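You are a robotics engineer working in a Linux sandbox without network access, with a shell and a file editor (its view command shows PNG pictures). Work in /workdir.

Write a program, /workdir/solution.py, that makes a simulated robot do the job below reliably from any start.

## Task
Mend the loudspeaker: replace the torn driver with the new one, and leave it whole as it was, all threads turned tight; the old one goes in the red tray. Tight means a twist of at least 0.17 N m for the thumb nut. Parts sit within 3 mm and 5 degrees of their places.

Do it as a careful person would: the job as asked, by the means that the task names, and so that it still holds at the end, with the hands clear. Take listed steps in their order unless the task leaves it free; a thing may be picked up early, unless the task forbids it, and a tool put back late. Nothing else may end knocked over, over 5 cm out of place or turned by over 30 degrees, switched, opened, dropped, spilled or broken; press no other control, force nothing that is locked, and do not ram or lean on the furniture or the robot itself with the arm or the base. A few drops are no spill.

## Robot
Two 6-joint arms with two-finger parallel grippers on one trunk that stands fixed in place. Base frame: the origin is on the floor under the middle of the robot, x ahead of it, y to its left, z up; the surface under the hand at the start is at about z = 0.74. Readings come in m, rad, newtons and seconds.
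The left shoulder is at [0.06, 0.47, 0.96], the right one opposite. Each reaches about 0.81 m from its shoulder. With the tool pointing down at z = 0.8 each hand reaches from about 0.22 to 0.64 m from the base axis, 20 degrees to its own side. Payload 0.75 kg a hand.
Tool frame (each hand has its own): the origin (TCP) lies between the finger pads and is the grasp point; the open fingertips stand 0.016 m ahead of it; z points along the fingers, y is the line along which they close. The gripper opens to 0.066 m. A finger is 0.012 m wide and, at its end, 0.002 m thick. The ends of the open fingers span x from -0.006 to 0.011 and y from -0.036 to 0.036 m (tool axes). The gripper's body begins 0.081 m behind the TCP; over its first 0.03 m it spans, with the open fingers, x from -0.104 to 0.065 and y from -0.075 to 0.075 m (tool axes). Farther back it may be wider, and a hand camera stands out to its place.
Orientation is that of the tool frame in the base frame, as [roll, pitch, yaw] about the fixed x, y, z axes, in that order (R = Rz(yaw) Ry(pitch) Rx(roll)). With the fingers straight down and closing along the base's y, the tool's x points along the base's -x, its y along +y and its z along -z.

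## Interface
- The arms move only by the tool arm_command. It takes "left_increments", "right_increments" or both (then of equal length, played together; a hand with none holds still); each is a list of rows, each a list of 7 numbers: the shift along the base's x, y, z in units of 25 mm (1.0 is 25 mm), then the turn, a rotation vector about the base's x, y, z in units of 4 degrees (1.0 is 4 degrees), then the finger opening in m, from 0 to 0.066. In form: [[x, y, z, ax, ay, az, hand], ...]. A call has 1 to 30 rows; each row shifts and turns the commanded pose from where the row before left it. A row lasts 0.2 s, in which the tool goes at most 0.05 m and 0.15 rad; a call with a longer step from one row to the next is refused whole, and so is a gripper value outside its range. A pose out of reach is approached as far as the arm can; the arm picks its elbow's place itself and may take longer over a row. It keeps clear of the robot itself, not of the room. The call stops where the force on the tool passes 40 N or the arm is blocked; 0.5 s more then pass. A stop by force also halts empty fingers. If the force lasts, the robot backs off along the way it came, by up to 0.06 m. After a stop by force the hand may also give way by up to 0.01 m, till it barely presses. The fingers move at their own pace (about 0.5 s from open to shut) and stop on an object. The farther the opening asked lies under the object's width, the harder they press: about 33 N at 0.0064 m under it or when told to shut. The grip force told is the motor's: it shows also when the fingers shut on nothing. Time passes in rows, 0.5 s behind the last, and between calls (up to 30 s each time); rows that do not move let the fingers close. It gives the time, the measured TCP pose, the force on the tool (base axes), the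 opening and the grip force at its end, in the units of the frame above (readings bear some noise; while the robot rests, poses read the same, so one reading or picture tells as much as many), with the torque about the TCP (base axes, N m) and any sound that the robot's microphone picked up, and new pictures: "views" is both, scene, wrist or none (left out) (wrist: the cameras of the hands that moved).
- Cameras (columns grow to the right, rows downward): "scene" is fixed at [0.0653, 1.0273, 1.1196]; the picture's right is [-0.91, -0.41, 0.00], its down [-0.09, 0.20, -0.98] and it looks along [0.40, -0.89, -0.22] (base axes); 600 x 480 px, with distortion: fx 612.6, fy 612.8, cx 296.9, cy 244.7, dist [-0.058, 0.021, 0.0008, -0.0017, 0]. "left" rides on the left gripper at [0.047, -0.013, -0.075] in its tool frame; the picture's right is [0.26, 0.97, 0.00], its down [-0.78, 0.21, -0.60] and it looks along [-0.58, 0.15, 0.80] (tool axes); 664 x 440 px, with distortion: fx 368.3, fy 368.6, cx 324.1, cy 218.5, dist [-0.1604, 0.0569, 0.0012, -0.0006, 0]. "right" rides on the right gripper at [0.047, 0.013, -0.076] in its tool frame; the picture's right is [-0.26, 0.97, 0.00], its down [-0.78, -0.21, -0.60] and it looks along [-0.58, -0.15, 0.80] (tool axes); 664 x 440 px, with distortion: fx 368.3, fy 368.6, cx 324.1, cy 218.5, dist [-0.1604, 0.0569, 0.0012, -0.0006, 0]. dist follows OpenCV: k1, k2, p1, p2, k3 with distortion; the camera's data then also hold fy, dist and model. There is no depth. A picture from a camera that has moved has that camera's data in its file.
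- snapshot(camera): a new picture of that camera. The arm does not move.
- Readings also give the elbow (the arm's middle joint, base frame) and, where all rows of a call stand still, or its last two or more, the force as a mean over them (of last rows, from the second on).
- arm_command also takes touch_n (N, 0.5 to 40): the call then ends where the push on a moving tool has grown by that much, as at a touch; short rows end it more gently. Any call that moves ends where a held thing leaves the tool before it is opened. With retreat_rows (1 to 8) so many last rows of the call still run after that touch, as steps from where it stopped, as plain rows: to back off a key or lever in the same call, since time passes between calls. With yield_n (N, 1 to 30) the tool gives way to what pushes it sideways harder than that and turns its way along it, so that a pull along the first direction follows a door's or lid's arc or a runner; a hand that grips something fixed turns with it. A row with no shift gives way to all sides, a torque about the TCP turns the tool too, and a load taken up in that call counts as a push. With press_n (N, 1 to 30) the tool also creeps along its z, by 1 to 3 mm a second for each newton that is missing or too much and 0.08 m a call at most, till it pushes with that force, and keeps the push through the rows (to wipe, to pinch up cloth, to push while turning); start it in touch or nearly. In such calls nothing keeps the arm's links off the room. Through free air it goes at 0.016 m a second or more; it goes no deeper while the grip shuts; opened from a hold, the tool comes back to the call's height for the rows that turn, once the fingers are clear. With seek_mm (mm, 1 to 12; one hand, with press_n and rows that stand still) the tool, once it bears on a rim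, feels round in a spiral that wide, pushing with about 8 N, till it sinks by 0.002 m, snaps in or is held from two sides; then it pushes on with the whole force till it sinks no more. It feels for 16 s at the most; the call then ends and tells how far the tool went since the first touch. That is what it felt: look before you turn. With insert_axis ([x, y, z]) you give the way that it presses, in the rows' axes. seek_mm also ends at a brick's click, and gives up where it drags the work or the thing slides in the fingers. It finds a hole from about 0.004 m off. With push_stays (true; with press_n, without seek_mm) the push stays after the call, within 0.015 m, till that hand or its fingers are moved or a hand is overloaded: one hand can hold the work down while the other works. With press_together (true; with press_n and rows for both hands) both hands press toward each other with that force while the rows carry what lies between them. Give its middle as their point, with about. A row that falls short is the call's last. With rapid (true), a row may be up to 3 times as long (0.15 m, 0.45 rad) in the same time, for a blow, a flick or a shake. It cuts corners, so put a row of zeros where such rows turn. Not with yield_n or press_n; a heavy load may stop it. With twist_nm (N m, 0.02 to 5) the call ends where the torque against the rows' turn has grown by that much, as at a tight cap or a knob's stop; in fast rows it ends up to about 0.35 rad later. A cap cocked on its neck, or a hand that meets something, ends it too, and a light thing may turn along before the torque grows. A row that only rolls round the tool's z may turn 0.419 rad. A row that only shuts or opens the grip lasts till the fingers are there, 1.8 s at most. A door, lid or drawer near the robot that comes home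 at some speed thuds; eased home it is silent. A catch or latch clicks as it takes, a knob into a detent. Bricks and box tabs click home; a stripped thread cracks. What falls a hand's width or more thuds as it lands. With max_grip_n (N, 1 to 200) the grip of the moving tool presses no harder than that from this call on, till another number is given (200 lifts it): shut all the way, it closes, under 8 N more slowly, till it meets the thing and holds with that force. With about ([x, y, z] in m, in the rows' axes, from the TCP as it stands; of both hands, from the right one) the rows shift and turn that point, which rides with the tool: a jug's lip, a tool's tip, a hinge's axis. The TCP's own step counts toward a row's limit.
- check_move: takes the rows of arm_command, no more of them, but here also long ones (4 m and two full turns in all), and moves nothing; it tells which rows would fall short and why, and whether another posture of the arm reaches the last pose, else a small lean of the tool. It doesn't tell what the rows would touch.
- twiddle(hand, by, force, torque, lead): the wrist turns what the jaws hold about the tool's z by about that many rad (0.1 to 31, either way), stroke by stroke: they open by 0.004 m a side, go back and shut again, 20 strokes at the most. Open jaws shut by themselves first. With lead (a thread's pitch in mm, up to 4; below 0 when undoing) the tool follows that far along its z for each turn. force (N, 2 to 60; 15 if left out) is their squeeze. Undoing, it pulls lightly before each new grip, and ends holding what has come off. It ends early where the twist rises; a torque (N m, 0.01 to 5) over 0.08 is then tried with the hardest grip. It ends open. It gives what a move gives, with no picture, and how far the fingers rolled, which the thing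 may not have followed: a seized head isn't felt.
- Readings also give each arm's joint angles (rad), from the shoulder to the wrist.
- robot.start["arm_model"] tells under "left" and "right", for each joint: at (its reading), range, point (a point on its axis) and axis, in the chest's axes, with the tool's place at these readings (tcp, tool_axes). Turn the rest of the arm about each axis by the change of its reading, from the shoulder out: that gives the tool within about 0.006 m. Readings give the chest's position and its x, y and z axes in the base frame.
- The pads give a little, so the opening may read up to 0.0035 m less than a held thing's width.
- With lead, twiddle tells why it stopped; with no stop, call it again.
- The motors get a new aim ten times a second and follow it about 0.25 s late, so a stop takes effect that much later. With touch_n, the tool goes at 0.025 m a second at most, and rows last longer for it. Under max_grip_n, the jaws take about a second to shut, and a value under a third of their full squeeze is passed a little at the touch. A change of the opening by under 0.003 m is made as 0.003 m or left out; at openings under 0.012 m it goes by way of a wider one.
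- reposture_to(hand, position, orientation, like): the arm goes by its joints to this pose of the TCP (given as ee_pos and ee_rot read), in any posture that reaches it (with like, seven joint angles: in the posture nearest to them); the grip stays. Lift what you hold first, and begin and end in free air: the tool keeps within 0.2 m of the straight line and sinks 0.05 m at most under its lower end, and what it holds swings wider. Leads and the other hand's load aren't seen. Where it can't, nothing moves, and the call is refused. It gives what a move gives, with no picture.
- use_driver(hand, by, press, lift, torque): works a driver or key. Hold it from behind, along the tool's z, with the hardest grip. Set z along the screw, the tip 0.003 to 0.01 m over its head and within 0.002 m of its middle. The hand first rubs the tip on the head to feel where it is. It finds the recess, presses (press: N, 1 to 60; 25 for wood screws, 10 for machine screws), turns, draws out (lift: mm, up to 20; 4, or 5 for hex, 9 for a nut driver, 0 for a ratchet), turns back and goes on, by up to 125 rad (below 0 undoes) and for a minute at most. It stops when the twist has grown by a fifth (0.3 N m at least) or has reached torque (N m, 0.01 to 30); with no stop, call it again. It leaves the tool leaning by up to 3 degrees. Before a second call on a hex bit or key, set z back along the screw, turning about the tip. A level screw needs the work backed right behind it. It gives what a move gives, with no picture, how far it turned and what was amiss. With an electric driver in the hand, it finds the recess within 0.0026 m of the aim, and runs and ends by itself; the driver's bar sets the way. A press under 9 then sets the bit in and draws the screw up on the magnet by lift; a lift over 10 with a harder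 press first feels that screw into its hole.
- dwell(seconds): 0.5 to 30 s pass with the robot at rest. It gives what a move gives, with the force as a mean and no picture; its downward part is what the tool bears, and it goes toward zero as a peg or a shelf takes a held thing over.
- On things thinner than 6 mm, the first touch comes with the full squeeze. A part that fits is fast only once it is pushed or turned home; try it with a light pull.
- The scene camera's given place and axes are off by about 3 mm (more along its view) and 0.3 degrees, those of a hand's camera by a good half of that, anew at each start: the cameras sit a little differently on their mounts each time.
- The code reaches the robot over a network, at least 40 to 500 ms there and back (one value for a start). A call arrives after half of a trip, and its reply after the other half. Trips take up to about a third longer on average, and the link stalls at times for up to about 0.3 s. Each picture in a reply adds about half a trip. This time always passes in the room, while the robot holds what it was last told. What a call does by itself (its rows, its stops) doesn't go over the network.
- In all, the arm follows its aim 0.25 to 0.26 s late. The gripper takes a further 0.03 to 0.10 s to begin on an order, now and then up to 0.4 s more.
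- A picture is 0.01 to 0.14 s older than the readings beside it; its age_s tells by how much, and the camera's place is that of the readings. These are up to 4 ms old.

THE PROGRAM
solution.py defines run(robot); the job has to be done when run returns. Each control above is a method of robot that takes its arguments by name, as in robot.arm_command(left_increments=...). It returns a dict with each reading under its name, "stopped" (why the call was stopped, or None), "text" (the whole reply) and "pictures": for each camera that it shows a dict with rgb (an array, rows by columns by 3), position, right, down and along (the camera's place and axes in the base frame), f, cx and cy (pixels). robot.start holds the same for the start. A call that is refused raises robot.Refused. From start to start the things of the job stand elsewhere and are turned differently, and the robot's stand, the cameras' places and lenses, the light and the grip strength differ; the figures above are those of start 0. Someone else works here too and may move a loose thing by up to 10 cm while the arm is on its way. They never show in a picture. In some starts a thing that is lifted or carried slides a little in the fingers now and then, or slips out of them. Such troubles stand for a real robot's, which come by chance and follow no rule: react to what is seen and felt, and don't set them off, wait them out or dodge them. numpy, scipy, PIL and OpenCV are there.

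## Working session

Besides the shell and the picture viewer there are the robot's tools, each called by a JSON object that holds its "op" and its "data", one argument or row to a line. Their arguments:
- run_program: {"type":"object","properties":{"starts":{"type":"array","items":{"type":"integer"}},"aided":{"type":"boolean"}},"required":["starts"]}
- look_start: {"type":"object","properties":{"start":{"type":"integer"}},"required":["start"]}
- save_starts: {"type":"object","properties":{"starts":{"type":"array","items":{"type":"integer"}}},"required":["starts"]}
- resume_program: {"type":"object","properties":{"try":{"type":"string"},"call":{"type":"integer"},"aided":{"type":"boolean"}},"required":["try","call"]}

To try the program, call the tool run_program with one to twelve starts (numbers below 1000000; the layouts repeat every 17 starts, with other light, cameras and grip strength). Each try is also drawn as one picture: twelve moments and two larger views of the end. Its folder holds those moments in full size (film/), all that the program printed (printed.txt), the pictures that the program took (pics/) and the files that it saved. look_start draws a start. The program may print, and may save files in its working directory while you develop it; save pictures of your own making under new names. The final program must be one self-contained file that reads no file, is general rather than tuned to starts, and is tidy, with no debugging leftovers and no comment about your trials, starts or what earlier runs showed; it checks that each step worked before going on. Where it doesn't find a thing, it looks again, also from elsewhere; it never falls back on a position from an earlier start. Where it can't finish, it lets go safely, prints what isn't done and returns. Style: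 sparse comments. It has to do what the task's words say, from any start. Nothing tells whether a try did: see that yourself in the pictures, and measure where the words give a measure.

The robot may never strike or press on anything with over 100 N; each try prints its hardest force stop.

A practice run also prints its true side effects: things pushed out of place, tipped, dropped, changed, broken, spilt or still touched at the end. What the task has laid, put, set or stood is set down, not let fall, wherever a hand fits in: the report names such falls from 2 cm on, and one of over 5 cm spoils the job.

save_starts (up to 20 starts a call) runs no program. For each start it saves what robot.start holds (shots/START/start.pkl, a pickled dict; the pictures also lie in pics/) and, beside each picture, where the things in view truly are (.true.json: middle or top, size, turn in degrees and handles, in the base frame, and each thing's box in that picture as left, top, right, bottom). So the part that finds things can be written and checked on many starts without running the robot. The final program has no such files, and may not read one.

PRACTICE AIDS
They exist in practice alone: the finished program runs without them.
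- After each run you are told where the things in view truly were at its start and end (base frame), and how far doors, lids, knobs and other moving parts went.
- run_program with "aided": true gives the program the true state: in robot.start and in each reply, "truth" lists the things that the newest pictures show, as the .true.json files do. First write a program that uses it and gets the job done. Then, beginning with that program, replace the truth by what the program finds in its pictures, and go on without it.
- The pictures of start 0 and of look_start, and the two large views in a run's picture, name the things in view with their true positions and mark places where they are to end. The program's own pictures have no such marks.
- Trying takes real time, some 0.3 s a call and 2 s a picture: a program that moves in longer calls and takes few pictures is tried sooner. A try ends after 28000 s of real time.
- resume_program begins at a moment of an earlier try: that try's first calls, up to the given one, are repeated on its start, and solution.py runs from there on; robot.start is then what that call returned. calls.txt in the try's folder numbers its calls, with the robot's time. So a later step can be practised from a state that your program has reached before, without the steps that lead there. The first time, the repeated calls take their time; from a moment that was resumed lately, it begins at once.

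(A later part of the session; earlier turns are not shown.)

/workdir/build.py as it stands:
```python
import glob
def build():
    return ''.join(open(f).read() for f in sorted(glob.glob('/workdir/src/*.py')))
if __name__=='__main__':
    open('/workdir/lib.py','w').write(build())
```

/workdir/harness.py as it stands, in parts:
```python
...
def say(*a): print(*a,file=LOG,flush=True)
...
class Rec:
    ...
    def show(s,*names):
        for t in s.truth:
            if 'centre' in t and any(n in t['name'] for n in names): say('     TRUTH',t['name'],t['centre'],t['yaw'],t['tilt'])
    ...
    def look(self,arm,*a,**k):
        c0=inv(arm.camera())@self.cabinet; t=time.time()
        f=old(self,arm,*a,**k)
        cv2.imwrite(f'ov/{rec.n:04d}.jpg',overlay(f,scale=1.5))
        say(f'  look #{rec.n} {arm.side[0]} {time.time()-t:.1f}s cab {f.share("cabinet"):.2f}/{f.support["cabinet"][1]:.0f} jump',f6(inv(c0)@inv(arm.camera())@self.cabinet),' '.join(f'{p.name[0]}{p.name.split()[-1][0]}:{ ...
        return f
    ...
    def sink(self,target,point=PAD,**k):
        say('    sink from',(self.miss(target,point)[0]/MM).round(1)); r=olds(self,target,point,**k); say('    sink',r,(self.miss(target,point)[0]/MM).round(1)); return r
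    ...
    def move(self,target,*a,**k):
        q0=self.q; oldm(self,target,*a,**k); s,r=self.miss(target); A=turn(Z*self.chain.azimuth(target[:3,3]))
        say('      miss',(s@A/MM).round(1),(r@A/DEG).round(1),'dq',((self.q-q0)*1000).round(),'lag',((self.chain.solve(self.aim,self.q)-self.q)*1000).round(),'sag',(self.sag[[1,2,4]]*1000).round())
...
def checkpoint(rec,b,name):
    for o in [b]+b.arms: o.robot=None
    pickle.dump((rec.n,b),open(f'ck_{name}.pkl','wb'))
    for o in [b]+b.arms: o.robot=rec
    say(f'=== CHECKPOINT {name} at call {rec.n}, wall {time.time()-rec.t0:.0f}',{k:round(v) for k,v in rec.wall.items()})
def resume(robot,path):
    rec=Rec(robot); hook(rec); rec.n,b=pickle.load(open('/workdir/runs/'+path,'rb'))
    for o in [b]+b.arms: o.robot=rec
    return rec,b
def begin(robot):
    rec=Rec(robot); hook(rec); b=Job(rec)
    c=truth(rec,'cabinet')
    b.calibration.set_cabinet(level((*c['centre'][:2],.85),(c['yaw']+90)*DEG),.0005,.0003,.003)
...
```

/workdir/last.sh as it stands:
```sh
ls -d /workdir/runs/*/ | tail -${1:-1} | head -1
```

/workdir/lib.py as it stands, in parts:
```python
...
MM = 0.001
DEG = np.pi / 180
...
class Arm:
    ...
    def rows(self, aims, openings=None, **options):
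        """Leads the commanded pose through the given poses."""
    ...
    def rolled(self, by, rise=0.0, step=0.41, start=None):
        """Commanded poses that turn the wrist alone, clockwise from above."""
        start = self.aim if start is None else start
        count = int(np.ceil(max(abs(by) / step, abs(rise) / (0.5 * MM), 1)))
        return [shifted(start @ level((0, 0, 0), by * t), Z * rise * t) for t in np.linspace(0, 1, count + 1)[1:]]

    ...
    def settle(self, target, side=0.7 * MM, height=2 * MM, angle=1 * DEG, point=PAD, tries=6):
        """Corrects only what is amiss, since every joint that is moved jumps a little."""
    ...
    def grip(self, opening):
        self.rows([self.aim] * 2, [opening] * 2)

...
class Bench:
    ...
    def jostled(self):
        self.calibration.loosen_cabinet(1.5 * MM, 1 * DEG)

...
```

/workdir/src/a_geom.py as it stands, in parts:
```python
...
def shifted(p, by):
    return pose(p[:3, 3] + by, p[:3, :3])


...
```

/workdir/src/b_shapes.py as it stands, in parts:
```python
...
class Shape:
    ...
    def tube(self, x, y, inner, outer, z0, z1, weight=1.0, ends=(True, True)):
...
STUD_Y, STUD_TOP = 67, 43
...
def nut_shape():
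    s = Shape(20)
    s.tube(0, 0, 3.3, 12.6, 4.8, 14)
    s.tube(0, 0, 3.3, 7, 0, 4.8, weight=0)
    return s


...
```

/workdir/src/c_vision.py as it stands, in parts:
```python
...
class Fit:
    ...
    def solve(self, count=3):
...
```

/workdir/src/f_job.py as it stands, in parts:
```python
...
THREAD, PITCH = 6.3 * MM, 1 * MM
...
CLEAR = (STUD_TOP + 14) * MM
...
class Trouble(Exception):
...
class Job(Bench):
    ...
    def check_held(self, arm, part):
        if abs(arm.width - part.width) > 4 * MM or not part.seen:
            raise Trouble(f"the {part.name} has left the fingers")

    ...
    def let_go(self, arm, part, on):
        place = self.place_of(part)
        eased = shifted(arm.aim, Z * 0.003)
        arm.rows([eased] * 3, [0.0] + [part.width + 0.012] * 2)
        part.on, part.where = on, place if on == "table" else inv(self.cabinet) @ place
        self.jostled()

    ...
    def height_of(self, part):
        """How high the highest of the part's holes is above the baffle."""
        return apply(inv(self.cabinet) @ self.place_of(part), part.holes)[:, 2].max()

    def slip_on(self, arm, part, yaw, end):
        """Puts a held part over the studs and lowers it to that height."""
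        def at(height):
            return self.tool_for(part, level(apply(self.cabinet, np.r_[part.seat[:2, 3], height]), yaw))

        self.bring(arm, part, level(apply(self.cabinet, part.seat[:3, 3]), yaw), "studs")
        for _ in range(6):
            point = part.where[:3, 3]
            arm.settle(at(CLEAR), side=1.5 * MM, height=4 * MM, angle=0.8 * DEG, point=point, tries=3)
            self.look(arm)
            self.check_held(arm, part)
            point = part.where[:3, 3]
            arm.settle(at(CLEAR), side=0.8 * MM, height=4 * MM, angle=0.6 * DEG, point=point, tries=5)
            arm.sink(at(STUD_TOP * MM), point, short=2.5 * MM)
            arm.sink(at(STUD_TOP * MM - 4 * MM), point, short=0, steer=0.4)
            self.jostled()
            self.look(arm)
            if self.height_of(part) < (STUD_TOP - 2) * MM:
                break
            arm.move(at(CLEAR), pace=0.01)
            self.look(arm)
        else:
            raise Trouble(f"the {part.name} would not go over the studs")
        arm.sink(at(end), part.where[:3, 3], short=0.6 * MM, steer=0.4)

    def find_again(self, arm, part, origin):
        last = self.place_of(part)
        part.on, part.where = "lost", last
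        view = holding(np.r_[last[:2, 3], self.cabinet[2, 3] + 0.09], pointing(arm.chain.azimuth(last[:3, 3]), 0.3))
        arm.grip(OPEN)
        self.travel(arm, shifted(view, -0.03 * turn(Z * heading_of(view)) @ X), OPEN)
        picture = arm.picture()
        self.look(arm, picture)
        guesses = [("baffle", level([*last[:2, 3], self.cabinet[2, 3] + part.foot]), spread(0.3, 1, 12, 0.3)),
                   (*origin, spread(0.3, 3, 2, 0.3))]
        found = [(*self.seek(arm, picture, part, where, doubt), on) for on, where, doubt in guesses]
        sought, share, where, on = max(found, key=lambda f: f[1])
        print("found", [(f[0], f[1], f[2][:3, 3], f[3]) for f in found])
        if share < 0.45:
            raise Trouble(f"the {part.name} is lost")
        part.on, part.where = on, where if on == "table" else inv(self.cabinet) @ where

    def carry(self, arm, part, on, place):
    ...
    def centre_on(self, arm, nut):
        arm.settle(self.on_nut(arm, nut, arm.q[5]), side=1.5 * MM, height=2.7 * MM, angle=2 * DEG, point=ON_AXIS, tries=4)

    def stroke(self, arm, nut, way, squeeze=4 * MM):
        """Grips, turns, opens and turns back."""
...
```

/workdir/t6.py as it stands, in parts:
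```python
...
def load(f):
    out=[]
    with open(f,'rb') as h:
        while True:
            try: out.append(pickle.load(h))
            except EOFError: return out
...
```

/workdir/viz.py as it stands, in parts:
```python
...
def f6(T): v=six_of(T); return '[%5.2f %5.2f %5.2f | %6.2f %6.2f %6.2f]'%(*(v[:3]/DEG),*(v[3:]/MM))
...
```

```bash
cd /workdir; python3 - <<'E'
def sub(f,a,b,n=1):
    s=open(f).read(); assert a in s,(f,a); open(f,'w').write(s.replace(a,b,n))
sub('src/b_shapes.py','''    s.tube(0, 0, 3.3, 12.6, 4.8, 14)
    s.tube(0, 0, 3.3, 7, 0, 4.8, weight=0)
''','''    s.tube(0, 0, 3.3, 12.4, 13.5, 14, ends=(False, True))
    s.tube(0, 0, 3.3, 12.8, 4.7, 13.5, ends=(True, False))
    s.tube(0, 0, 3.3, 7, 0, 4.7, weight=0)
''')
sub('harness.py','''    for o in [b]+b.arms: o.robot=rec
    return rec,b
def begin''','''    for o in [b]+b.arms: o.robot=rec
    new=Job(rec); b.cabinet_shape=new.cabinet_shape
    for p,q in zip(b.nuts+b.sleeves+[b.guard,b.torn,b.new],new.nuts+new.sleeves+[new.guard,new.torn,new.new]):
        for k,v in vars(q).items():
            if k not in vars(p) or k in('shape','hold','width','foot','holes','headings'): setattr(p,k,v)
    for k,v in vars(new).items():
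        if k not in vars(b): setattr(b,k,v)
    return rec,b
def begin''')
s=open('src/f_job.py').read()
i=s.index('        for _ in range(6):\n            point = part.where'); j=s.index('    def find_again')
s=s[:i]+'''        for _ in range(6):
            point = part.where[:3, 3]
            arm.settle(at(CLEAR), side=1.5 * MM, height=4 * MM, angle=0.8 * DEG, point=point, tries=3)
            arm.sink(at(STUD_TOP * MM), point, short=5 * MM)
            self.look(arm)
            self.check_held(arm, part)
            point = part.where[:3, 3]
            arm.settle(at((STUD_TOP + 4) * MM), side=0.6 * MM, height=2.5 * MM, angle=1.5 * DEG, point=point, tries=6)
            arm.sink(at((STUD_TOP - 4) * MM), point, short=0, steer=0.4)
            self.jostled()
            self.look(arm)
            if self.height_of(part) < (STUD_TOP - 2.5) * MM:
                break
            arm.move(at(CLEAR), pace=0.01)
            self.look(arm)
        else:
            raise Trouble(f"the {part.name} would not go over the studs")
        arm.sink(at(end), part.where[:3, 3], short=0.6 * MM, steer=0.4)

'''+s[j:]
open('src/f_job.py','w').write(s)
E
python3 build.py; cat > solution.py <<'E'
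import sys; sys.path.insert(0,'/workdir')
from harness import *
def run(robot):
    rec,b=resume(robot,'013_start0/ck_parked.pkl'); L,R=b.arms; nut=b.nuts[1]
    b.carry(R,nut,'studs',shifted(nut.seat,Z*THREAD)); b.look(R); rec.show('nut','cab'); checkpoint(rec,b,'on')
    b.let_go(R,nut,'studs')
    for k in range(10):
        b.stroke(R,nut,1); b.look(R); rec.show('nut','cab'); say(k,'nut',f6(nut.where))
        if not nut.seen: return
        if nut.where[2,3]<.032: break
    b.centre_on(R,nut); checkpoint(rec,b,'near'); R.grip(.012); hard=0
    for k in range(60):
        R.rows(R.rolled(.03 if hard else .2)); lag=R.chain.solve(R.aim,R.q)[5]-R.q[5]; say('     q5 %.3f lag %.3f T %.2f'%(R.q[5],lag,R.torque[2]))
        if abs(R.torque[2])>.12: hard=1
        if abs(R.torque[2])>1.0 or R.q[5]>2.8: break
    b.jostled(); b.look(R); rec.show('nut','cab')
    R.grip(.04); say(rec.wall,time.time()-rec.t0)
E
```

```text
(no output)
```

{"op": "resume_program", "data": {
  "try": "013_start0",
  "call": 40,
  "aided": true
}}

```text
start 0: the program crashed; ended at 89 s after 0 calls; force stops 0; side effects: none; picture: runs/015_start0/film.png
truly, at the start (base frame, m): new driver middle [0.364, -0.266, 0.774], turned -99.0 degrees; spacer sleeve middle [0.41, 0.067, 0.865], turned -90.0 degrees; spacer sleeve middle [0.41, -0.067, 0.865], turned -90.0 degrees; speaker guard middle [0.41, 0.0, 0.885], turned -90.0 degrees; thumb nut middle [0.41, 0.067, 0.888], turned -90.0 degrees; thumb nut middle [0.41, -0.067, 0.888], turned -90.0 degrees; torn driver middle [0.41, 0.0, 0.836], turned -90.0 degrees; red tray top [0.393, 0.32, 0.745], turned -109.0 degrees; loudspeaker cabinet middle [0.41, 0.0, 0.816], turned -90.0 degrees; red tray middle [0.393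, 0.32, 0.754], turned -109.0 degrees; loudspeaker leaflet middle [0.637, 0.403, 0.873], turned -90.0 degrees
truly, at the end (base frame, m): new driver middle [0.364, -0.266, 0.774], turned -99.0 degrees; spacer sleeve middle [0.41, 0.067, 0.865], turned -90.0 degrees; spacer sleeve middle [0.41, -0.067, 0.865], turned -90.0 degrees; speaker guard middle [0.41, 0.0, 0.885], turned -90.0 degrees; thumb nut middle [0.41, 0.067, 0.888], turned -90.0 degrees; thumb nut middle [0.364, -0.073, 0.857], turned -85.0 degrees; torn driver middle [0.41, 0.0, 0.836], turned -90.0 degrees; red tray top [0.393, 0.32, 0.745], turned -109.0 degrees; loudspeaker cabinet middle [0.41, 0.0, 0.816], turned -90.0 degrees; red tray middle [0.393, 0.32, 0.754], turned -109.0 degrees; fittings tray middle [0.375, -0.1, 0.578], turned -90.0 degrees; loudspeaker leaflet middle [0.637, 0.403, 0.873], turned -90.0 degrees; valve tray middle [0.375, 0.195, 0.579], turned -90.0 degrees
Traceback (most recent call last):
  File "solution.py", line 4, in run
    rec,b=resume(robot,'013_start0/ck_parked.pkl'); L,R=b.arms; nut=b.nuts[1]
          ~~~~~~^^^^^^^^^^^^^^^^^^^^^^^^^^^^^^^^^^
  File "/workdir/harness.py", line 62, in resume
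    new=Job(rec); b.cabinet_shape=new.cabinet_shape
  File "/workdir/lib.py", line 1030, in __init__
    super().__init__(robot)
    ~~~~~~~~~~~~~~~~^^^^^^^
  File "/workdir/lib.py", line 937, in __init__
    self.arms = [Arm(robot, side, self.calibration) for side in ("left", "right")]
                 ~~~^^^^^^^^^^^^^^^^^^^^^^^^^^^^^^^
  File "/workdir/lib.py", line 725, in __init__
    self.told_mount = inv(self.read) @ Picture(start["pictures"][side]).told
                                               ~~~~~~~~~~~~~~~~~^^^^^^
KeyError: 'left'
```

```bash
cd /workdir; python3 - <<'E'
def sub(f,a,b,n=1):
    s=open(f).read(); assert a in s,(f,a); open(f,'w').write(s.replace(a,b,n))
sub('harness.py',"new=Job(rec);","import types; new=Job(types.SimpleNamespace(start=pickle.load(open('/workdir/shots/0/start.pkl','rb'))));")
E
```

```text
(no output)
```

{"op": "resume_program", "data": {
  "try": "013_start0",
  "call": 40,
  "aided": true
}}

```text
start 0: the program ran to its end; ended at 191 s after 72 calls; force stops 0; side effects: none; picture: runs/016_start0/film.png
truly, at the start (base frame, m): new driver middle [0.364, -0.266, 0.774], turned -99.0 degrees; spacer sleeve middle [0.41, 0.067, 0.865], turned -90.0 degrees; spacer sleeve middle [0.41, -0.067, 0.865], turned -90.0 degrees; speaker guard middle [0.41, 0.0, 0.885], turned -90.0 degrees; thumb nut middle [0.41, 0.067, 0.888], turned -90.0 degrees; thumb nut middle [0.41, -0.067, 0.888], turned -90.0 degrees; torn driver middle [0.41, 0.0, 0.836], turned -90.0 degrees; red tray top [0.393, 0.32, 0.745], turned -109.0 degrees; loudspeaker cabinet middle [0.41, 0.0, 0.816], turned -90.0 degrees; red tray middle [0.393, 0.32, 0.754], turned -109.0 degrees; loudspeaker leaflet middle [0.637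, 0.403, 0.873], turned -90.0 degrees
truly, at the end (base frame, m): new driver middle [0.364, -0.266, 0.774], turned -99.0 degrees; spacer sleeve middle [0.41, 0.065, 0.865], turned -90.0 degrees; spacer sleeve middle [0.41, -0.069, 0.865], turned -90.0 degrees; speaker guard middle [0.41, -0.002, 0.885], turned -90.0 degrees; thumb nut middle [0.41, 0.065, 0.888], turned -90.0 degrees; thumb nut middle [0.41, -0.069, 0.888], turned -104.0 degrees; torn driver middle [0.41, -0.002, 0.836], turned -90.0 degrees; red tray top [0.393, 0.32, 0.745], turned -109.0 degrees; loudspeaker cabinet middle [0.41, -0.002, 0.816], turned -90.0 degrees; red tray middle [0.393, 0.32, 0.754], turned -109.0 degrees; fittings tray middle [0.375, -0.1, 0.578], turned -90.0 degrees; loudspeaker leaflet middle [0.637, 0.403, 0.873], turned -90.0 degrees; valve tray middle [0.375, 0.195, 0.579], turned -90.0 degrees
```

```bash
cd /workdir; cat $(sh last.sh)log.txt | sed 's/ dq \[.*//; s/arm_ //' | cut -c1-190 | tail -n +36 | head -150
```

```text
  #60 t110 r n2 d[-1.6 -1.8 -6.2] r0  -> [410.7 -69.2 915. ] F[3.8 5.1 0.2] T[-0.09, 0.06, -0.01] w23.4 g33
      miss [ 1.5 -0.1  3.2] [ 0.  -0.3  0. ]
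  #61 t111 r n2 d[ 1.2  1.3 -9.2] r1  -> [411.8 -67.6 919.4] F[-3.3 -3.8 -1.4] T[0.07, -0.06, -0.01] w23.4 g33
      miss [-0.4 -0.3 -1.2] [-0.  0. -0.]
    sink from [-0.2 -0.3 -9.2]
  #62 t112 r n1 d[-1.3 -1.4 -2.7] r0  -> [411.5 -68.  913.5] F[3.1 3.8 3.1] T[-0.01, 0.06, 0.03] w23.4 g33
  #63 t112 r n1 d[ 0.1  0.  -3.4] r0  -> [411.4 -67.7 908.9] F[5.1 4.1 0.9] T[-0.02, 0.05, -0.03] w23.4 g33
    sink True [ 0.2 -0.3  1.2]
  look #64 r 1.7s cab 0.73/271 jump [-0.00  0.02 -0.20 |  -0.01  -0.05   0.05] rn:0.72/161 rs:0.75/16 gg:0.66/603 td:0.69/340 
      held right nut [ 0.48  0.33  0.28 |   2.22  -0.20  19.95] in cab [ 0.08 -0.20 44.90 |   0.19 -66.53  37.61]
    sink from [-0.2 -0.5 -0.3]
    sink True [-0.2 -0.5 -0.3]
  look #65 r 2.1s cab 0.73/271 jump [-0.00  0.00 -0.00 |  -0.00  -0.00   0.01] rn:0.72/161 rs:0.75/17 gg:0.66/600 td:0.69/339 
      held right nut [ 0.55  0.23  0.28 |   2.21  -0.22  19.92] in cab [ 0.05 -0.32 44.91 |   0.21 -66.54  37.61]
     TRUTH thumb nut [0.41, 0.066, 0.888] -90.0 0
     TRUTH thumb nut [0.41, -0.068, 0.895] -87.0 1
     TRUTH loudspeaker cabinet [0.41, -0.001, 0.816] -90.0 0
=== CHECKPOINT on at call 65, wall 38 {'arm_command': 27, 'snapshot': 7}
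  #66 t115 r n3 d[0. 0. 3.] r0  -> [410.2 -69.2 909.8] F[-1.4 -1.7 -1.4] T[0.09, -0.1, 0.0] w37.4 g0
  #67 t117 r n8 d[0. 0. 0.] r167  -> [410.3 -69.5 911.2] F[-1.2 -1.9 -1.7] T[0.06, -0.1, 0.0] w37.4 g0
  #68 t124 r n30 d[0. 0. 0.] r0  -> [409.8 -69.3 911.1] F[0.4 0.3 0.1] T[-0.05, 0.01, 0.0] w36.3 g0
  look #69 r 2.1s cab 0.78/143 jump [ 0.15  0.01 -0.03 |  -0.28   0.49  -0.27] rn:0.69/159 rs:0.27/15 gg:0.65/852 td:0.76/450
     TRUTH thumb nut [0.41, 0.066, 0.888] -90.0 0
     TRUTH thumb nut [0.41, -0.068, 0.893] -33.0 0
     TRUTH loudspeaker cabinet [0.41, -0.001, 0.816] -90.0 0
0 nut [ 0.03 -0.07 44.91 |  -0.03 -67.02  36.11]
  #70 t125 r n2 d[-1.5 -1.6 -9.4] r1  -> [409.3 -69.3 908.3] F[-2.3 -1.8  0.2] T[0.02, -0.09, 0.03] w36.3 g0
      miss [ 0.4 -0.4 -0.3] [-0.1 -0.1 -0.4]
  #71 t133 r n30 d[0. 0. 0.] r0  -> [408.6 -70.1 905.8] F[-0.6 -1.   0.5] T[-0.01, 0.03, -0.02] w36.0 g0
  look #72 r 1.9s cab 0.76/135 jump [ 0.01  0.05 -0.02 |  -0.26   0.04  -0.10] rn:0.71/166 rs:0.33/17 gg:0.64/815 td:0.75/440
     TRUTH thumb nut [0.41, 0.066, 0.888] -90.0 0
     TRUTH thumb nut [0.41, -0.068, 0.892] 16.0 0
     TRUTH loudspeaker cabinet [0.41, -0.001, 0.816] -90.0 0
1 nut [-0.00 -0.08 44.91 |  -0.05 -67.00  35.17]
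  #73 t140 r n30 d[0. 0. 0.] r0  -> [409.4 -70.4 905.1] F[-1.  -1.8 -0.7] T[0.02, -0.02, 0.02] w35.7 g0
  look #74 r 2.0s cab 0.77/134 jump [-0.05 -0.03 -0.05 |  -0.05  -0.18  -0.11] rn:0.70/166 rs:0.40/17 gg:0.64/814 td:0.75/438
     TRUTH thumb nut [0.41, 0.066, 0.888] -90.0 0
     TRUTH thumb nut [0.41, -0.068, 0.891] 68.0 0
     TRUTH loudspeaker cabinet [0.41, -0.001, 0.816] -90.0 0
2 nut [-0.11 -0.16 44.91 |  -0.08 -66.96  34.42]
  #75 t148 r n30 d[0. 0. 0.] r0  -> [409.7 -70.9 903.7] F[1.5 0.  0.6] T[-0.03, 0.01, 0.01] w35.8 g0
  look #76 r 1.9s cab 0.76/135 jump [ 0.03 -0.04 -0.04 |   0.01  -0.17   0.03] rn:0.70/165 rs:0.28/17 gg:0.64/812 td:0.75/432
     TRUTH thumb nut [0.41, 0.066, 0.888] -90.0 0
     TRUTH thumb nut [0.41, -0.068, 0.89] 124.0 0
     TRUTH loudspeaker cabinet [0.41, -0.001, 0.816] -90.0 0
3 nut [-0.01 -0.10 44.91 |  -0.06 -67.02  33.43]
  #77 t156 r n30 d[0. 0. 0.] r0  -> [409.1 -70.4 902.8] F[1.4 2.1 0.5] T[-0.02, 0.09, 0.01] w36.1 g0
  look #78 r 1.5s cab 0.76/138 jump [ 0.01  0.00  0.12 |  -0.29  -0.08   0.09] rn:0.72/166 rs:0.33/17 gg:0.64/812 td:0.74/430
     TRUTH thumb nut [0.41, 0.066, 0.888] -90.0 0
     TRUTH thumb nut [0.41, -0.068, 0.889] 172.0 0
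     TRUTH loudspeaker cabinet [0.41, -0.001, 0.816] -90.0 0
4 nut [-0.04 -0.11 44.91 |  -0.06 -67.00  32.58]
  #79 t163 r n30 d[0. 0. 0.] r0  -> [408.9 -70.3 902.4] F[-0.8 -0.8 -0.9] T[0.1, -0.07, -0.01] w35.8 g0
  look #80 r 1.9s cab 0.76/138 jump [-0.00  0.03 -0.06 |  -0.06   0.03   0.02] rn:0.71/166 rs:0.34/17 gg:0.64/803 td:0.74/429
     TRUTH thumb nut [0.41, 0.066, 0.888] -90.0 0
     TRUTH thumb nut [0.41, -0.068, 0.889] -138.0 0
     TRUTH loudspeaker cabinet [0.41, -0.001, 0.816] -90.0 0
5 nut [ 0.01 -0.06 44.91 |  -0.02 -67.01  31.68]
=== CHECKPOINT near at call 80, wall 114 {'arm_command': 92, 'snapshot': 16}
  #81 t165 r n2 d[0. 0. 0.] r0  -> [407.9 -70.7 902.3] F[ 0.1 -0.1 -0.3] T[0.09, 0.18, -0.03] w23.4 g33
  #82 t166 r n1 d[0. 0. 0.] r11  -> [407.8 -70.3 902.3] F[-0.5  0.1 -0.1] T[0.01, 0.16, 0.02] w23.4 g33
     q5 -2.658 lag 0.008 T 0.02
  #83 t167 r n1 d[0. 0. 0.] r11  -> [407.7 -70.3 902.7] F[-0.9  0.1  0.6] T[0.07, 0.07, 0.04] w23.4 g33
     q5 -2.463 lag 0.013 T 0.04
  #84 t168 r n1 d[0. 0. 0.] r11  -> [407.6 -70.  902.7] F[ 0.5  0.2 -0.3] T[-0.03, 0.01, 0.05] w23.4 g32
     q5 -2.263 lag 0.013 T 0.05
  #85 t169 r n1 d[0. 0. 0.] r11  -> [407.4 -69.3 902.7] F[-1.3 -1.2  0. ] T[0.18, 0.02, 0.02] w23.4 g32
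     q5 -2.056 lag 0.005 T 0.02
  #86 t170 r n1 d[0. 0. 0.] r11  -> [407.5 -69.  902.7] F[ 0.8  1.1 -0.4] T[-0.06, 0.12, 0.04] w23.4 g33
     q5 -1.865 lag 0.015 T 0.04
  #87 t170 r n1 d[0. 0. 0.] r11  -> [407.7 -68.8 902.6] F[ 0.6  2.  -0.6] T[0.15, 0.01, 0.04] w23.4 g33
     q5 -1.663 lag 0.013 T 0.04
  #88 t171 r n1 d[0. 0. 0.] r11  -> [408.  -68.5 902.5] F[2.7 3.8 0.5] T[0.14, 0.06, 0.03] w23.4 g33
     q5 -1.465 lag 0.014 T 0.03
  #89 t172 r n1 d[0. 0. 0.] r11  -> [408.3 -68.  902.5] F[ 2.9  3.8 -0.2] T[0.14, 0.01, 0.02] w23.4 g33
     q5 -1.259 lag 0.009 T 0.02
  #90 t173 r n1 d[0. 0. 0.] r11  -> [408.7 -67.9 902.4] F[ 2.3  4.6 -0.1] T[0.1, 0.03, 0.04] w23.4 g33
     q5 -1.063 lag 0.013 T 0.04
  #91 t174 r n1 d[0. 0. 0.] r11  -> [409.3 -67.9 902.4] F[4.1 5.2 0. ] T[-0.11, 0.14, -0.02] w23.4 g33
     q5 -0.857 lag 0.007 T -0.02
  #92 t175 r n1 d[0. 0. 0.] r11  -> [409.6 -67.9 902.3] F[ 3.3  4.2 -0.6] T[0.01, 0.01, 0.04] w23.4 g33
     q5 -0.663 lag 0.013 T 0.04
  #93 t175 r n1 d[0. 0. 0.] r11  -> [409.7 -68.2 902.3] F[ 4.8  3.9 -0.1] T[0.16, -0.13, 0.03] w23.4 g33
     q5 -0.460 lag 0.010 T 0.03
  #94 t176 r n1 d[0. 0. 0.] r11  -> [410.  -68.5 902.3] F[ 3.8  4.2 -0.2] T[0.03, 0.04, 0.04] w23.4 g32
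     q5 -0.259 lag 0.009 T 0.04
  #95 t177 r n1 d[0. 0. 0.] r11  -> [410.5 -68.7 902.4] F[ 3.5  3.9 -1.1] T[0.0, -0.07, 0.05] w23.4 g33
     q5 -0.065 lag 0.015 T 0.05
  #96 t178 r n1 d[0. 0. 0.] r11  -> [411.  -68.9 902.3] F[5.5 5.8 3.5] T[-0.07, 0.1, 0.03] w23.4 g33
     q5 0.145 lag 0.005 T 0.03
  #97 t179 r n1 d[0. 0. 0.] r11  -> [410.8 -69.3 902.3] F[1.5 1.4 0.2] T[0.22, -0.1, 0.04] w23.4 g33
     q5 0.342 lag 0.007 T 0.04
  #98 t179 r n1 d[0. 0. 0.] r11  -> [411.  -69.7 902.3] F[2.9 3.8 0.3] T[0.25, -0.11, 0.0] w23.4 g33
     q5 0.547 lag 0.003 T 0.00
  #99 t180 r n1 d[0. 0. 0.] r11  -> [410.9 -70.  902.2] F[ 1.9  3.  -0.7] T[0.16, -0.09, 0.02] w23.2 g33
     q5 0.742 lag 0.007 T 0.02
  #100 t181 r n1 d[0. 0. 0.] r11  -> [410.9 -70.3 902.2] F[ 4.2  3.4 -0.8] T[0.0, 0.01, 0.02] w23.2 g33
     q5 0.942 lag 0.008 T 0.02
  #101 t182 r n1 d[0. 0. 0.] r11  -> [411.2 -70.8 902.1] F[ 1.2 -0.1 -0.3] T[0.19, -0.22, 0.04] w23.2 g33
     q5 1.137 lag 0.012 T 0.04
  #102 t183 r n1 d[0. 0. 0.] r11  -> [411.1 -71.1 902.1] F[-0.3  0.1 -0.6] T[0.29, -0.12, 0.03] w23.2 g33
     q5 1.341 lag 0.008 T 0.03
  #103 t184 r n1 d[0. 0. 0.] r11  -> [410.9 -71.4 901.9] F[-0.3  0.6  1.9] T[0.25, -0.17, 0.01] w23.2 g33
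     q5 1.541 lag 0.009 T 0.01
  #104 t184 r n1 d[0. 0. 0.] r11  -> [410.6 -71.7 901.9] F[1.8 1.4 3.9] T[0.16, -0.11, 0.08] w23.2 g33
     q5 1.738 lag 0.012 T 0.08
  #105 t185 r n1 d[0. 0. 0.] r11  -> [410.2 -71.9 901.9] F[1.8 1.4 5. ] T[0.13, -0.14, 0.05] w23.2 g33
     q5 1.939 lag 0.011 T 0.05
  #106 t186 r n1 d[0. 0. 0.] r11  -> [409.8 -72.  901.9] F[-1.4 -0.8  0.6] T[0.22, -0.24, 0.03] w23.2 g33
     q5 2.135 lag 0.015 T 0.03
  #107 t187 r n1 d[0. 0. 0.] r11  -> [409.4 -72.  902. ] F[-2.4 -1.9  0.3] T[0.17, -0.15, 0.04] w23.2 g33
     q5 2.341 lag 0.008 T 0.04
  #108 t188 r n1 d[0. 0. 0.] r11  -> [409.1 -72.  901.9] F[-2.6 -2.6 -0.2] T[0.1, -0.05, 0.08] w23.2 g33
     q5 2.534 lag 0.016 T 0.08
  #109 t188 r n1 d[0. 0. 0.] r11  -> [408.8 -71.9 901.9] F[ 1.  -0.3  0.3] T[0.0, 0.09, 0.1] w23.2 g33
     q5 2.728 lag 0.022 T 0.10
  #110 t189 r n1 d[0. 0. 0.] r11  -> [408.5 -71.7 901.9] F[-0.8 -0.3  0.9] T[0.01, 0.05, 0.22] w23.2 g33
     q5 2.918 lag 0.032 T 0.22
  look #111 r 1.7s cab 0.80/165 jump [-0.01  0.08  0.19 |  -0.14  -0.69  -0.13] rn:0.64/150 rs:0.48/10 gg:0.69/848 td:0.73/386
     TRUTH thumb nut [0.41, 0.065, 0.888] -90.0 0
     TRUTH thumb nut [0.41, -0.069, 0.888] -104.0 0
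     TRUTH loudspeaker cabinet [0.41, -0.002, 0.816] -90.0 0
  #112 t191 r n2 d[0. 0. 0.] r0  -> [408.6 -71.6 902. ] F[-1.3 -1.1 -0.8] T[0.01, -0.01, 0.01] w40.3 g0
{'arm_command': 170.145934343338, 'snapshot': 16.772281169891357} 193.93634724617004
```

```bash
cd /workdir; cat > solution.py <<'E'
import sys; sys.path.insert(0,'/workdir')
from harness import *
def run(robot):
    rec,b=resume(robot,'016_start0/ck_near.pkl'); L,R=b.arms; nut=b.nuts[1]
    R.grip(.012); R.rows(R.rolled(4.6)); R.grip(.036); R.rows(R.rolled(-R.q[5]-1.5)); b.jostled(); b.look(R); b.centre_on(R,nut); checkpoint(rec,b,'near2'); R.grip(0)
    for k in range(60):
        R.rows(R.rolled(.06)); lag=R.chain.solve(R.aim,R.q)[5]-R.q[5]; say('     q5 %.3f lag %.3f T %.2f'%(R.q[5],lag,R.torque[2]))
        if k%8==7: rec.snapshot(camera='right'); rec.show('nut','cab')
        if abs(R.torque[2])>1.5 or R.q[5]>2.8: break
    b.jostled(); b.look(R); rec.show('nut','cab')
    R.grip(.04); say(rec.wall,time.time()-rec.t0)
E
```

```text
(no output)
```

{"op": "resume_program", "data": {
  "try": "016_start0",
  "call": 40,
  "aided": true
}}

```text
start 0: the program ran to its end; ended at 148 s after 68 calls; force stops 0; side effects: none; picture: runs/017_start0/film.png
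truly, at the start (base frame, m): new driver middle [0.364, -0.266, 0.774], turned -99.0 degrees; spacer sleeve middle [0.41, 0.067, 0.865], turned -90.0 degrees; spacer sleeve middle [0.41, -0.067, 0.865], turned -90.0 degrees; speaker guard middle [0.41, 0.0, 0.885], turned -90.0 degrees; thumb nut middle [0.41, 0.067, 0.888], turned -90.0 degrees; thumb nut middle [0.41, -0.067, 0.888], turned -90.0 degrees; torn driver middle [0.41, 0.0, 0.836], turned -90.0 degrees; red tray top [0.393, 0.32, 0.745], turned -109.0 degrees; loudspeaker cabinet middle [0.41, 0.0, 0.816], turned -90.0 degrees; red tray middle [0.393, 0.32, 0.754], turned -109.0 degrees; loudspeaker leaflet middle [0.637, 0.403, 0.873], turned -90.0 degrees
truly, at the end (base frame, m): new driver middle [0.364, -0.266, 0.774], turned -99.0 degrees; spacer sleeve middle [0.41, 0.067, 0.865], turned -90.0 degrees; spacer sleeve middle [0.41, -0.067, 0.865], turned -90.0 degrees; speaker guard middle [0.41, 0.0, 0.885], turned -90.0 degrees; thumb nut middle [0.41, 0.067, 0.888], turned -90.0 degrees; thumb nut middle [0.364, -0.073, 0.857], turned -85.0 degrees; torn driver middle [0.41, 0.0, 0.836], turned -90.0 degrees; red tray top [0.393, 0.32, 0.745], turned -109.0 degrees; loudspeaker cabinet middle [0.41, 0.0, 0.816], turned -90.0 degrees; red tray middle [0.393, 0.32, 0.754], turned -109.0 degrees; fittings tray middle [0.375, -0.1, 0.578], turned -90.0 degrees; loudspeaker leaflet middle [0.637, 0.403, 0.873], turned -90.0 degrees
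```

```bash
cd /workdir; head -5 runs/016_start0/calls.txt; tail -3 runs/016_start0/calls.txt;  cat $(sh last.sh)log.txt | sed 's/ dq \[.*//; s/arm_ //' | cut -c1-190 | head -20
```

```text
1 2.2 s reposture_to
2 3.0 s reposture_to
3 5.2 s arm_command
4 5.3 s snapshot
5 6.7 s arm_command
110 189.3 s arm_command
111 189.3 s snapshot
112 191.2 s arm_command
  #81 t91 r n2 d[0. 0. 0.] r0  -> [366.  -70.6 935.8] F[ 2.4  3.  -0.5] T[0.0, 0.0, 0.02] w11.8 g0
  #82 t93 r n12 d[0. 0. 0.] r264  -> [366.2 -70.8 937.1] F[2.9 5.  0.6] T[-0.04, 0.05, 0.02] w11.8 g0 right hand out of reach, approached as far as the arm can: row 9 (row 9: joint 6 at its 
  #83 t95 r n2 d[0. 0. 0.] r0  -> [366.1 -70.9 937.2] F[-1.1 -1.4 -0.6] T[0.07, -0.04, 0.03] w35.8 g0
  #84 t98 r n12 d[0. 0. 0.] r261  -> [367.5 -71.6 938.3] F[2.5 3.4 0.3] T[-0.05, 0.07, 0.0] w35.8 g0
  look #85 r 1.9s cab 0.68/340 jump [ 0.06 -0.03  0.07 |   0.69   0.08   0.08] rn:0.25/140 rs:0.59/9 gg:0.72/711 td:0.71/355
  #86 t101 r n12 d[-0.5  6.7 -2.2] r78  -> [366.7 -64.2 943.9] F[1.4 1.5 1.7] T[-0.06, 0.01, 0.0] w35.8 g0
      miss [ 26.5 -38.  -39.8] [-0.4 -2.1 72. ]
  #87 t102 r n2 d[15.3 -4.8  8.4] r2  -> [381.9 -69.  952.9] F[-2.7 -3.8 -0.7] T[0.09, -0.03, 0.01] w35.8 g0
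      miss [ 19.8 -23.2 -48.9] [ 0.6 -0.2 72.7]
  #88 t103 r n2 d[14.3 -5.4  3.9] r2  -> [396.5 -74.9 952.7] F[1.7 1.9 0.7] T[-0.01, 0.1, 0.0] w35.8 g0
      miss [ 14.4  -8.3 -48.8] [-0.2  1.5 74. ]
  #89 t104 r n2 d[ 7.5 -2.4  1.2] r2  -> [404.3 -77.6 952.7] F[2.5 2.  1.1] T[-0.11, 0.04, -0.02] w35.8 g0
      miss [ 11.1  -0.7 -48.8] [-0.8  1.8 75. ]
=== CHECKPOINT near2 at call 89, wall 16 {'arm_command': 13, 'snapshot': 1}
  #90 t106 r n2 d[0. 0. 0.] r0  -> [404.  -77.2 951.6] F[1.5 1.8 0.3] T[-0.02, -0.02, 0.0] w0.0 g26
  #91 t106 r n1 d[0. 0. 0.] r3  -> [403.8 -77.  951.7] F[ 1.3  2.5 -0.2] T[-0.12, 0.05, -0.01] w0.0 g26
     q5 -0.098 lag -1.304 T -0.01
  #92 t107 r n1 d[0. 0. 0.] r3  -> [403.7 -76.9 951.7] F[1.8 1.9 0.6] T[-0.06, 0.04, -0.02] w0.0 g25
     q5 -0.036 lag -1.306 T -0.02
  #93 t108 r n1 d[0. 0. 0.] r3  -> [403.5 -76.9 951.7] F[1.6 1.7 0. ] T[-0.08, 0.05, -0.01] w0.0 g26
```

```bash
cd /workdir; python3 - <<'E'
def sub(f,a,b,n=1):
    s=open(f).read(); assert a in s,(f,a); open(f,'w').write(s.replace(a,b,n))
sub('harness.py',"    import types;","    for a in b.arms:\n        if a.side+'_ee_pos' in robot.start: assert np.abs(a.read[:3,3]-robot.start[a.side+'_ee_pos']).max()<.004,('wrong call; want',rec.n)\n    import types;")
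E
```

```text
(no output)
```

{"op": "resume_program", "data": {
  "try": "016_start0",
  "call": 80,
  "aided": true
}}

```text
start 0: the program ran to its end; ended at 225 s after 75 calls; force stops 0; side effects: mo nut2 is still touched; picture: runs/018_start0/film.png
truly, at the start (base frame, m): new driver middle [0.364, -0.266, 0.774], turned -99.0 degrees; spacer sleeve middle [0.41, 0.067, 0.865], turned -90.0 degrees; spacer sleeve middle [0.41, -0.067, 0.865], turned -90.0 degrees; speaker guard middle [0.41, 0.0, 0.885], turned -90.0 degrees; thumb nut middle [0.41, 0.067, 0.888], turned -90.0 degrees; thumb nut middle [0.41, -0.067, 0.888], turned -90.0 degrees; torn driver middle [0.41, 0.0, 0.836], turned -90.0 degrees; red tray top [0.393, 0.32, 0.745], turned -109.0 degrees; loudspeaker cabinet middle [0.41, 0.0, 0.816], turned -90.0 degrees; red tray middle [0.393, 0.32, 0.754], turned -109.0 degrees; loudspeaker leaflet middle [0.637, 0.403, 0.873], turned -90.0 degrees
truly, at the end (base frame, m): new driver middle [0.364, -0.266, 0.774], turned -99.0 degrees; spacer sleeve middle [0.411, 0.061, 0.865], turned -85.0 degrees; spacer sleeve middle [0.422, -0.072, 0.865], turned -85.0 degrees; speaker guard middle [0.417, -0.005, 0.885], turned -85.0 degrees; thumb nut middle [0.411, 0.061, 0.888], turned -85.0 degrees; thumb nut middle [0.422, -0.072, 0.888], turned -120.0 degrees; torn driver middle [0.417, -0.005, 0.836], turned -85.0 degrees; red tray top [0.393, 0.32, 0.745], turned -109.0 degrees; loudspeaker cabinet middle [0.417, -0.005, 0.816], turned -85.0 degrees; red tray middle [0.393, 0.32, 0.754], turned -109.0 degrees; fittings tray middle [0.375, -0.1, 0.578], turned -90.0 degrees; loudspeaker leaflet middle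 [0.637, 0.403, 0.873], turned -90.0 degrees; valve tray middle [0.375, 0.195, 0.579], turned -90.0 degrees
```

```bash
cd /workdir; cat $(sh last.sh)log.txt | sed 's/ dq \[.*//; s/arm_ //' | cut -c1-190 | grep -v "r n1 d\[0. 0. 0.\].*g3.$" | head -90
```

```text
  #81 t166 r n2 d[0. 0. 0.] r0  -> [407.9 -70.8 902.7] F[0.1 0.1 0. ] T[0.11, 0.15, -0.01] w23.4 g33
  #82 t168 r n12 d[0. 0. 0.] r264  -> [410.  -71.9 902.2] F[-1.6 -2.3  1. ] T[0.32, -0.19, 0.0] w23.4 g33
  #83 t170 r n2 d[0. 0. 0.] r0  -> [409.4 -71.4 902.2] F[-1.4 -1.4 -0.4] T[0.04, 0.04, -0.05] w36.4 g0
  #84 t172 r n8 d[0. 0. 0.] r186  -> [409.4 -70.6 901.5] F[2.1 0.2 0.2] T[0.0, -0.03, -0.01] w36.4 g0
  look #85 r 1.9s cab 0.60/354 jump [-0.11 -0.00 -0.31 |   0.10  -0.81   0.23] rn:0.70/165 rs:0.66/18 gg:0.68/655 td:0.71/362
=== CHECKPOINT near2 at call 85, wall 16 {'arm_command': 13, 'snapshot': 1}
  #86 t174 r n2 d[0. 0. 0.] r0  -> [409.3 -71.1 901.3] F[1.7 1.8 0.7] T[0.02, 0.05, -0.05] w23.7 g33
     q5 -1.446 lag 0.010 T 0.04
     q5 -1.384 lag 0.008 T 0.03
     q5 -1.326 lag 0.009 T 0.03
     q5 -1.267 lag 0.010 T 0.04
     q5 -1.206 lag 0.009 T -0.01
     q5 -1.143 lag 0.007 T 0.03
     q5 -1.087 lag 0.010 T 0.07
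     q5 -1.029 lag 0.013 T 0.02
     TRUTH thumb nut [0.41, 0.065, 0.888] -90.0 0
     TRUTH thumb nut [0.409, -0.069, 0.888] -64.0 0
     TRUTH loudspeaker cabinet [0.409, -0.002, 0.816] -90.0 0
     q5 -0.968 lag 0.011 T 0.03
     q5 -0.908 lag 0.012 T 0.02
     q5 -0.848 lag 0.012 T 0.03
     q5 -0.781 lag 0.004 T -0.01
     q5 -0.730 lag 0.014 T 0.05
     q5 -0.668 lag 0.012 T 0.06
     q5 -0.609 lag 0.013 T 0.11
     q5 -0.546 lag 0.009 T 0.08
     TRUTH thumb nut [0.41, 0.065, 0.888] -90.0 0
     TRUTH thumb nut [0.409, -0.069, 0.888] -90.0 0
     TRUTH loudspeaker cabinet [0.409, -0.002, 0.816] -90.0 0
     q5 -0.495 lag 0.018 T 0.10
     q5 -0.437 lag 0.020 T 0.12
     q5 -0.379 lag 0.022 T 0.13
     q5 -0.317 lag 0.021 T 0.18
     q5 -0.260 lag 0.023 T 0.18
     q5 -0.203 lag 0.026 T 0.19
     q5 -0.148 lag 0.031 T 0.24
     q5 -0.093 lag 0.037 T 0.27
     TRUTH thumb nut [0.41, 0.065, 0.888] -90.0 0
     TRUTH thumb nut [0.409, -0.069, 0.888] -110.0 0
     TRUTH loudspeaker cabinet [0.409, -0.002, 0.816] -90.0 0
     q5 -0.037 lag 0.040 T 0.30
     q5 0.023 lag 0.041 T 0.35
     q5 0.079 lag 0.044 T 0.36
     q5 0.132 lag 0.051 T 0.42
     q5 0.197 lag 0.047 T 0.38
     q5 0.249 lag 0.055 T 0.43
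     q5 0.327 lag 0.036 T 0.38
     q5 0.387 lag 0.036 T 0.29
     TRUTH thumb nut [0.41, 0.065, 0.888] -90.0 0
     TRUTH thumb nut [0.409, -0.069, 0.888] -123.0 0
     TRUTH loudspeaker cabinet [0.409, -0.002, 0.816] -90.0 0
     q5 0.462 lag 0.022 T 0.24
     q5 0.511 lag 0.032 T 0.28
     q5 0.563 lag 0.040 T 0.27
     q5 0.625 lag 0.038 T 0.35
     q5 0.698 lag 0.025 T 0.20
     q5 0.749 lag 0.035 T 0.32
     q5 0.822 lag 0.021 T 0.14
     q5 0.897 lag 0.007 T 0.02
     TRUTH thumb nut [0.41, 0.064, 0.888] -90.0 0
     TRUTH thumb nut [0.411, -0.07, 0.888] -124.0 0
     TRUTH loudspeaker cabinet [0.41, -0.003, 0.816] -90.0 0
     q5 0.957 lag 0.006 T 0.07
     q5 1.003 lag 0.020 T 0.19
     q5 1.064 lag 0.019 T 0.16
  #135 t210 r n1 d[0. 0. 0.] r3  -> [400.3 -66.9 902.7] F[-1.5 -1.9 -0.6] T[0.08, -0.1, -0.03] w0.0 g23 stopped in row 1 (right hand): the held thing left the tool; the commanded pose is now
     q5 1.145 lag -0.000 T -0.03
  #136 t211 r n1 d[0. 0. 0.] r3  -> [400.3 -66.8 901.4] F[-0.5 -2.6 -0.2] T[0.07, -0.07, 0.02] w0.0 g24
     q5 1.197 lag 0.008 T 0.02
  #137 t212 r n1 d[0. 0. 0.] r3  -> [400.3 -66.7 901. ] F[1.6 2.7 0.1] T[-0.03, 0.05, 0.01] w0.0 g23
     q5 1.258 lag 0.007 T 0.01
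  #138 t212 r n1 d[0. 0. 0.] r3  -> [399.9 -67.2 901.3] F[-1.5 -2.  -0.9] T[0.03, -0.16, -0.03] w0.0 g23
     q5 1.316 lag 0.009 T -0.03
  #139 t213 r n1 d[0. 0. 0.] r3  -> [400.1 -66.9 901.4] F[0.2 0.8 0.3] T[-0.09, 0.11, -0.02] w0.0 g23
     q5 1.379 lag 0.005 T -0.02
     TRUTH thumb nut [0.411, 0.063, 0.888] -87.0 0
     TRUTH thumb nut [0.418, -0.071, 0.888] -121.0 0
     TRUTH loudspeaker cabinet [0.415, -0.004, 0.816] -87.0 0
  #141 t214 r n1 d[0. 0. 0.] r3  -> [400.3 -66.2 900.7] F[1.5 2.9 1.7] T[-0.07, 0.03, 0.01] w0.0 g24
     q5 1.440 lag 0.005 T 0.01
  #142 t215 r n1 d[0. 0. 0.] r3  -> [399.9 -66.3 900.7] F[-0.7 -1.4 -0.5] T[0.06, -0.07, 0.02] w0.0 g23
     q5 1.499 lag 0.006 T 0.02
  #143 t216 r n1 d[0. 0. 0.] r3  -> [399.9 -65.9 900.7] F[1.1 2.5 1.3] T[-0.05, 0.01, 0.01] w0.0 g24
     q5 1.557 lag 0.007 T 0.01
  #144 t216 r n1 d[0. 0. 0.] r3  -> [399.3 -65.9 900.9] F[-1.7 -1.1 -1.2] T[0.08, -0.08, 0.04] w0.0 g24
     q5 1.614 lag 0.011 T 0.04
  #145 t217 r n1 d[0. 0. 0.] r3  -> [399.2 -65.9 900.9] F[0.8 1.9 1.6] T[-0.09, 0.05, 0.06] w0.0 g24
     q5 1.674 lag 0.011 T 0.06
  #146 t218 r n1 d[0. 0. 0.] r3  -> [399.2 -65.7 901. ] F[0.6 1.6 1.1] T[-0.05, 0.07, 0.04] w0.0 g23
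     q5 1.737 lag 0.008 T 0.04
```

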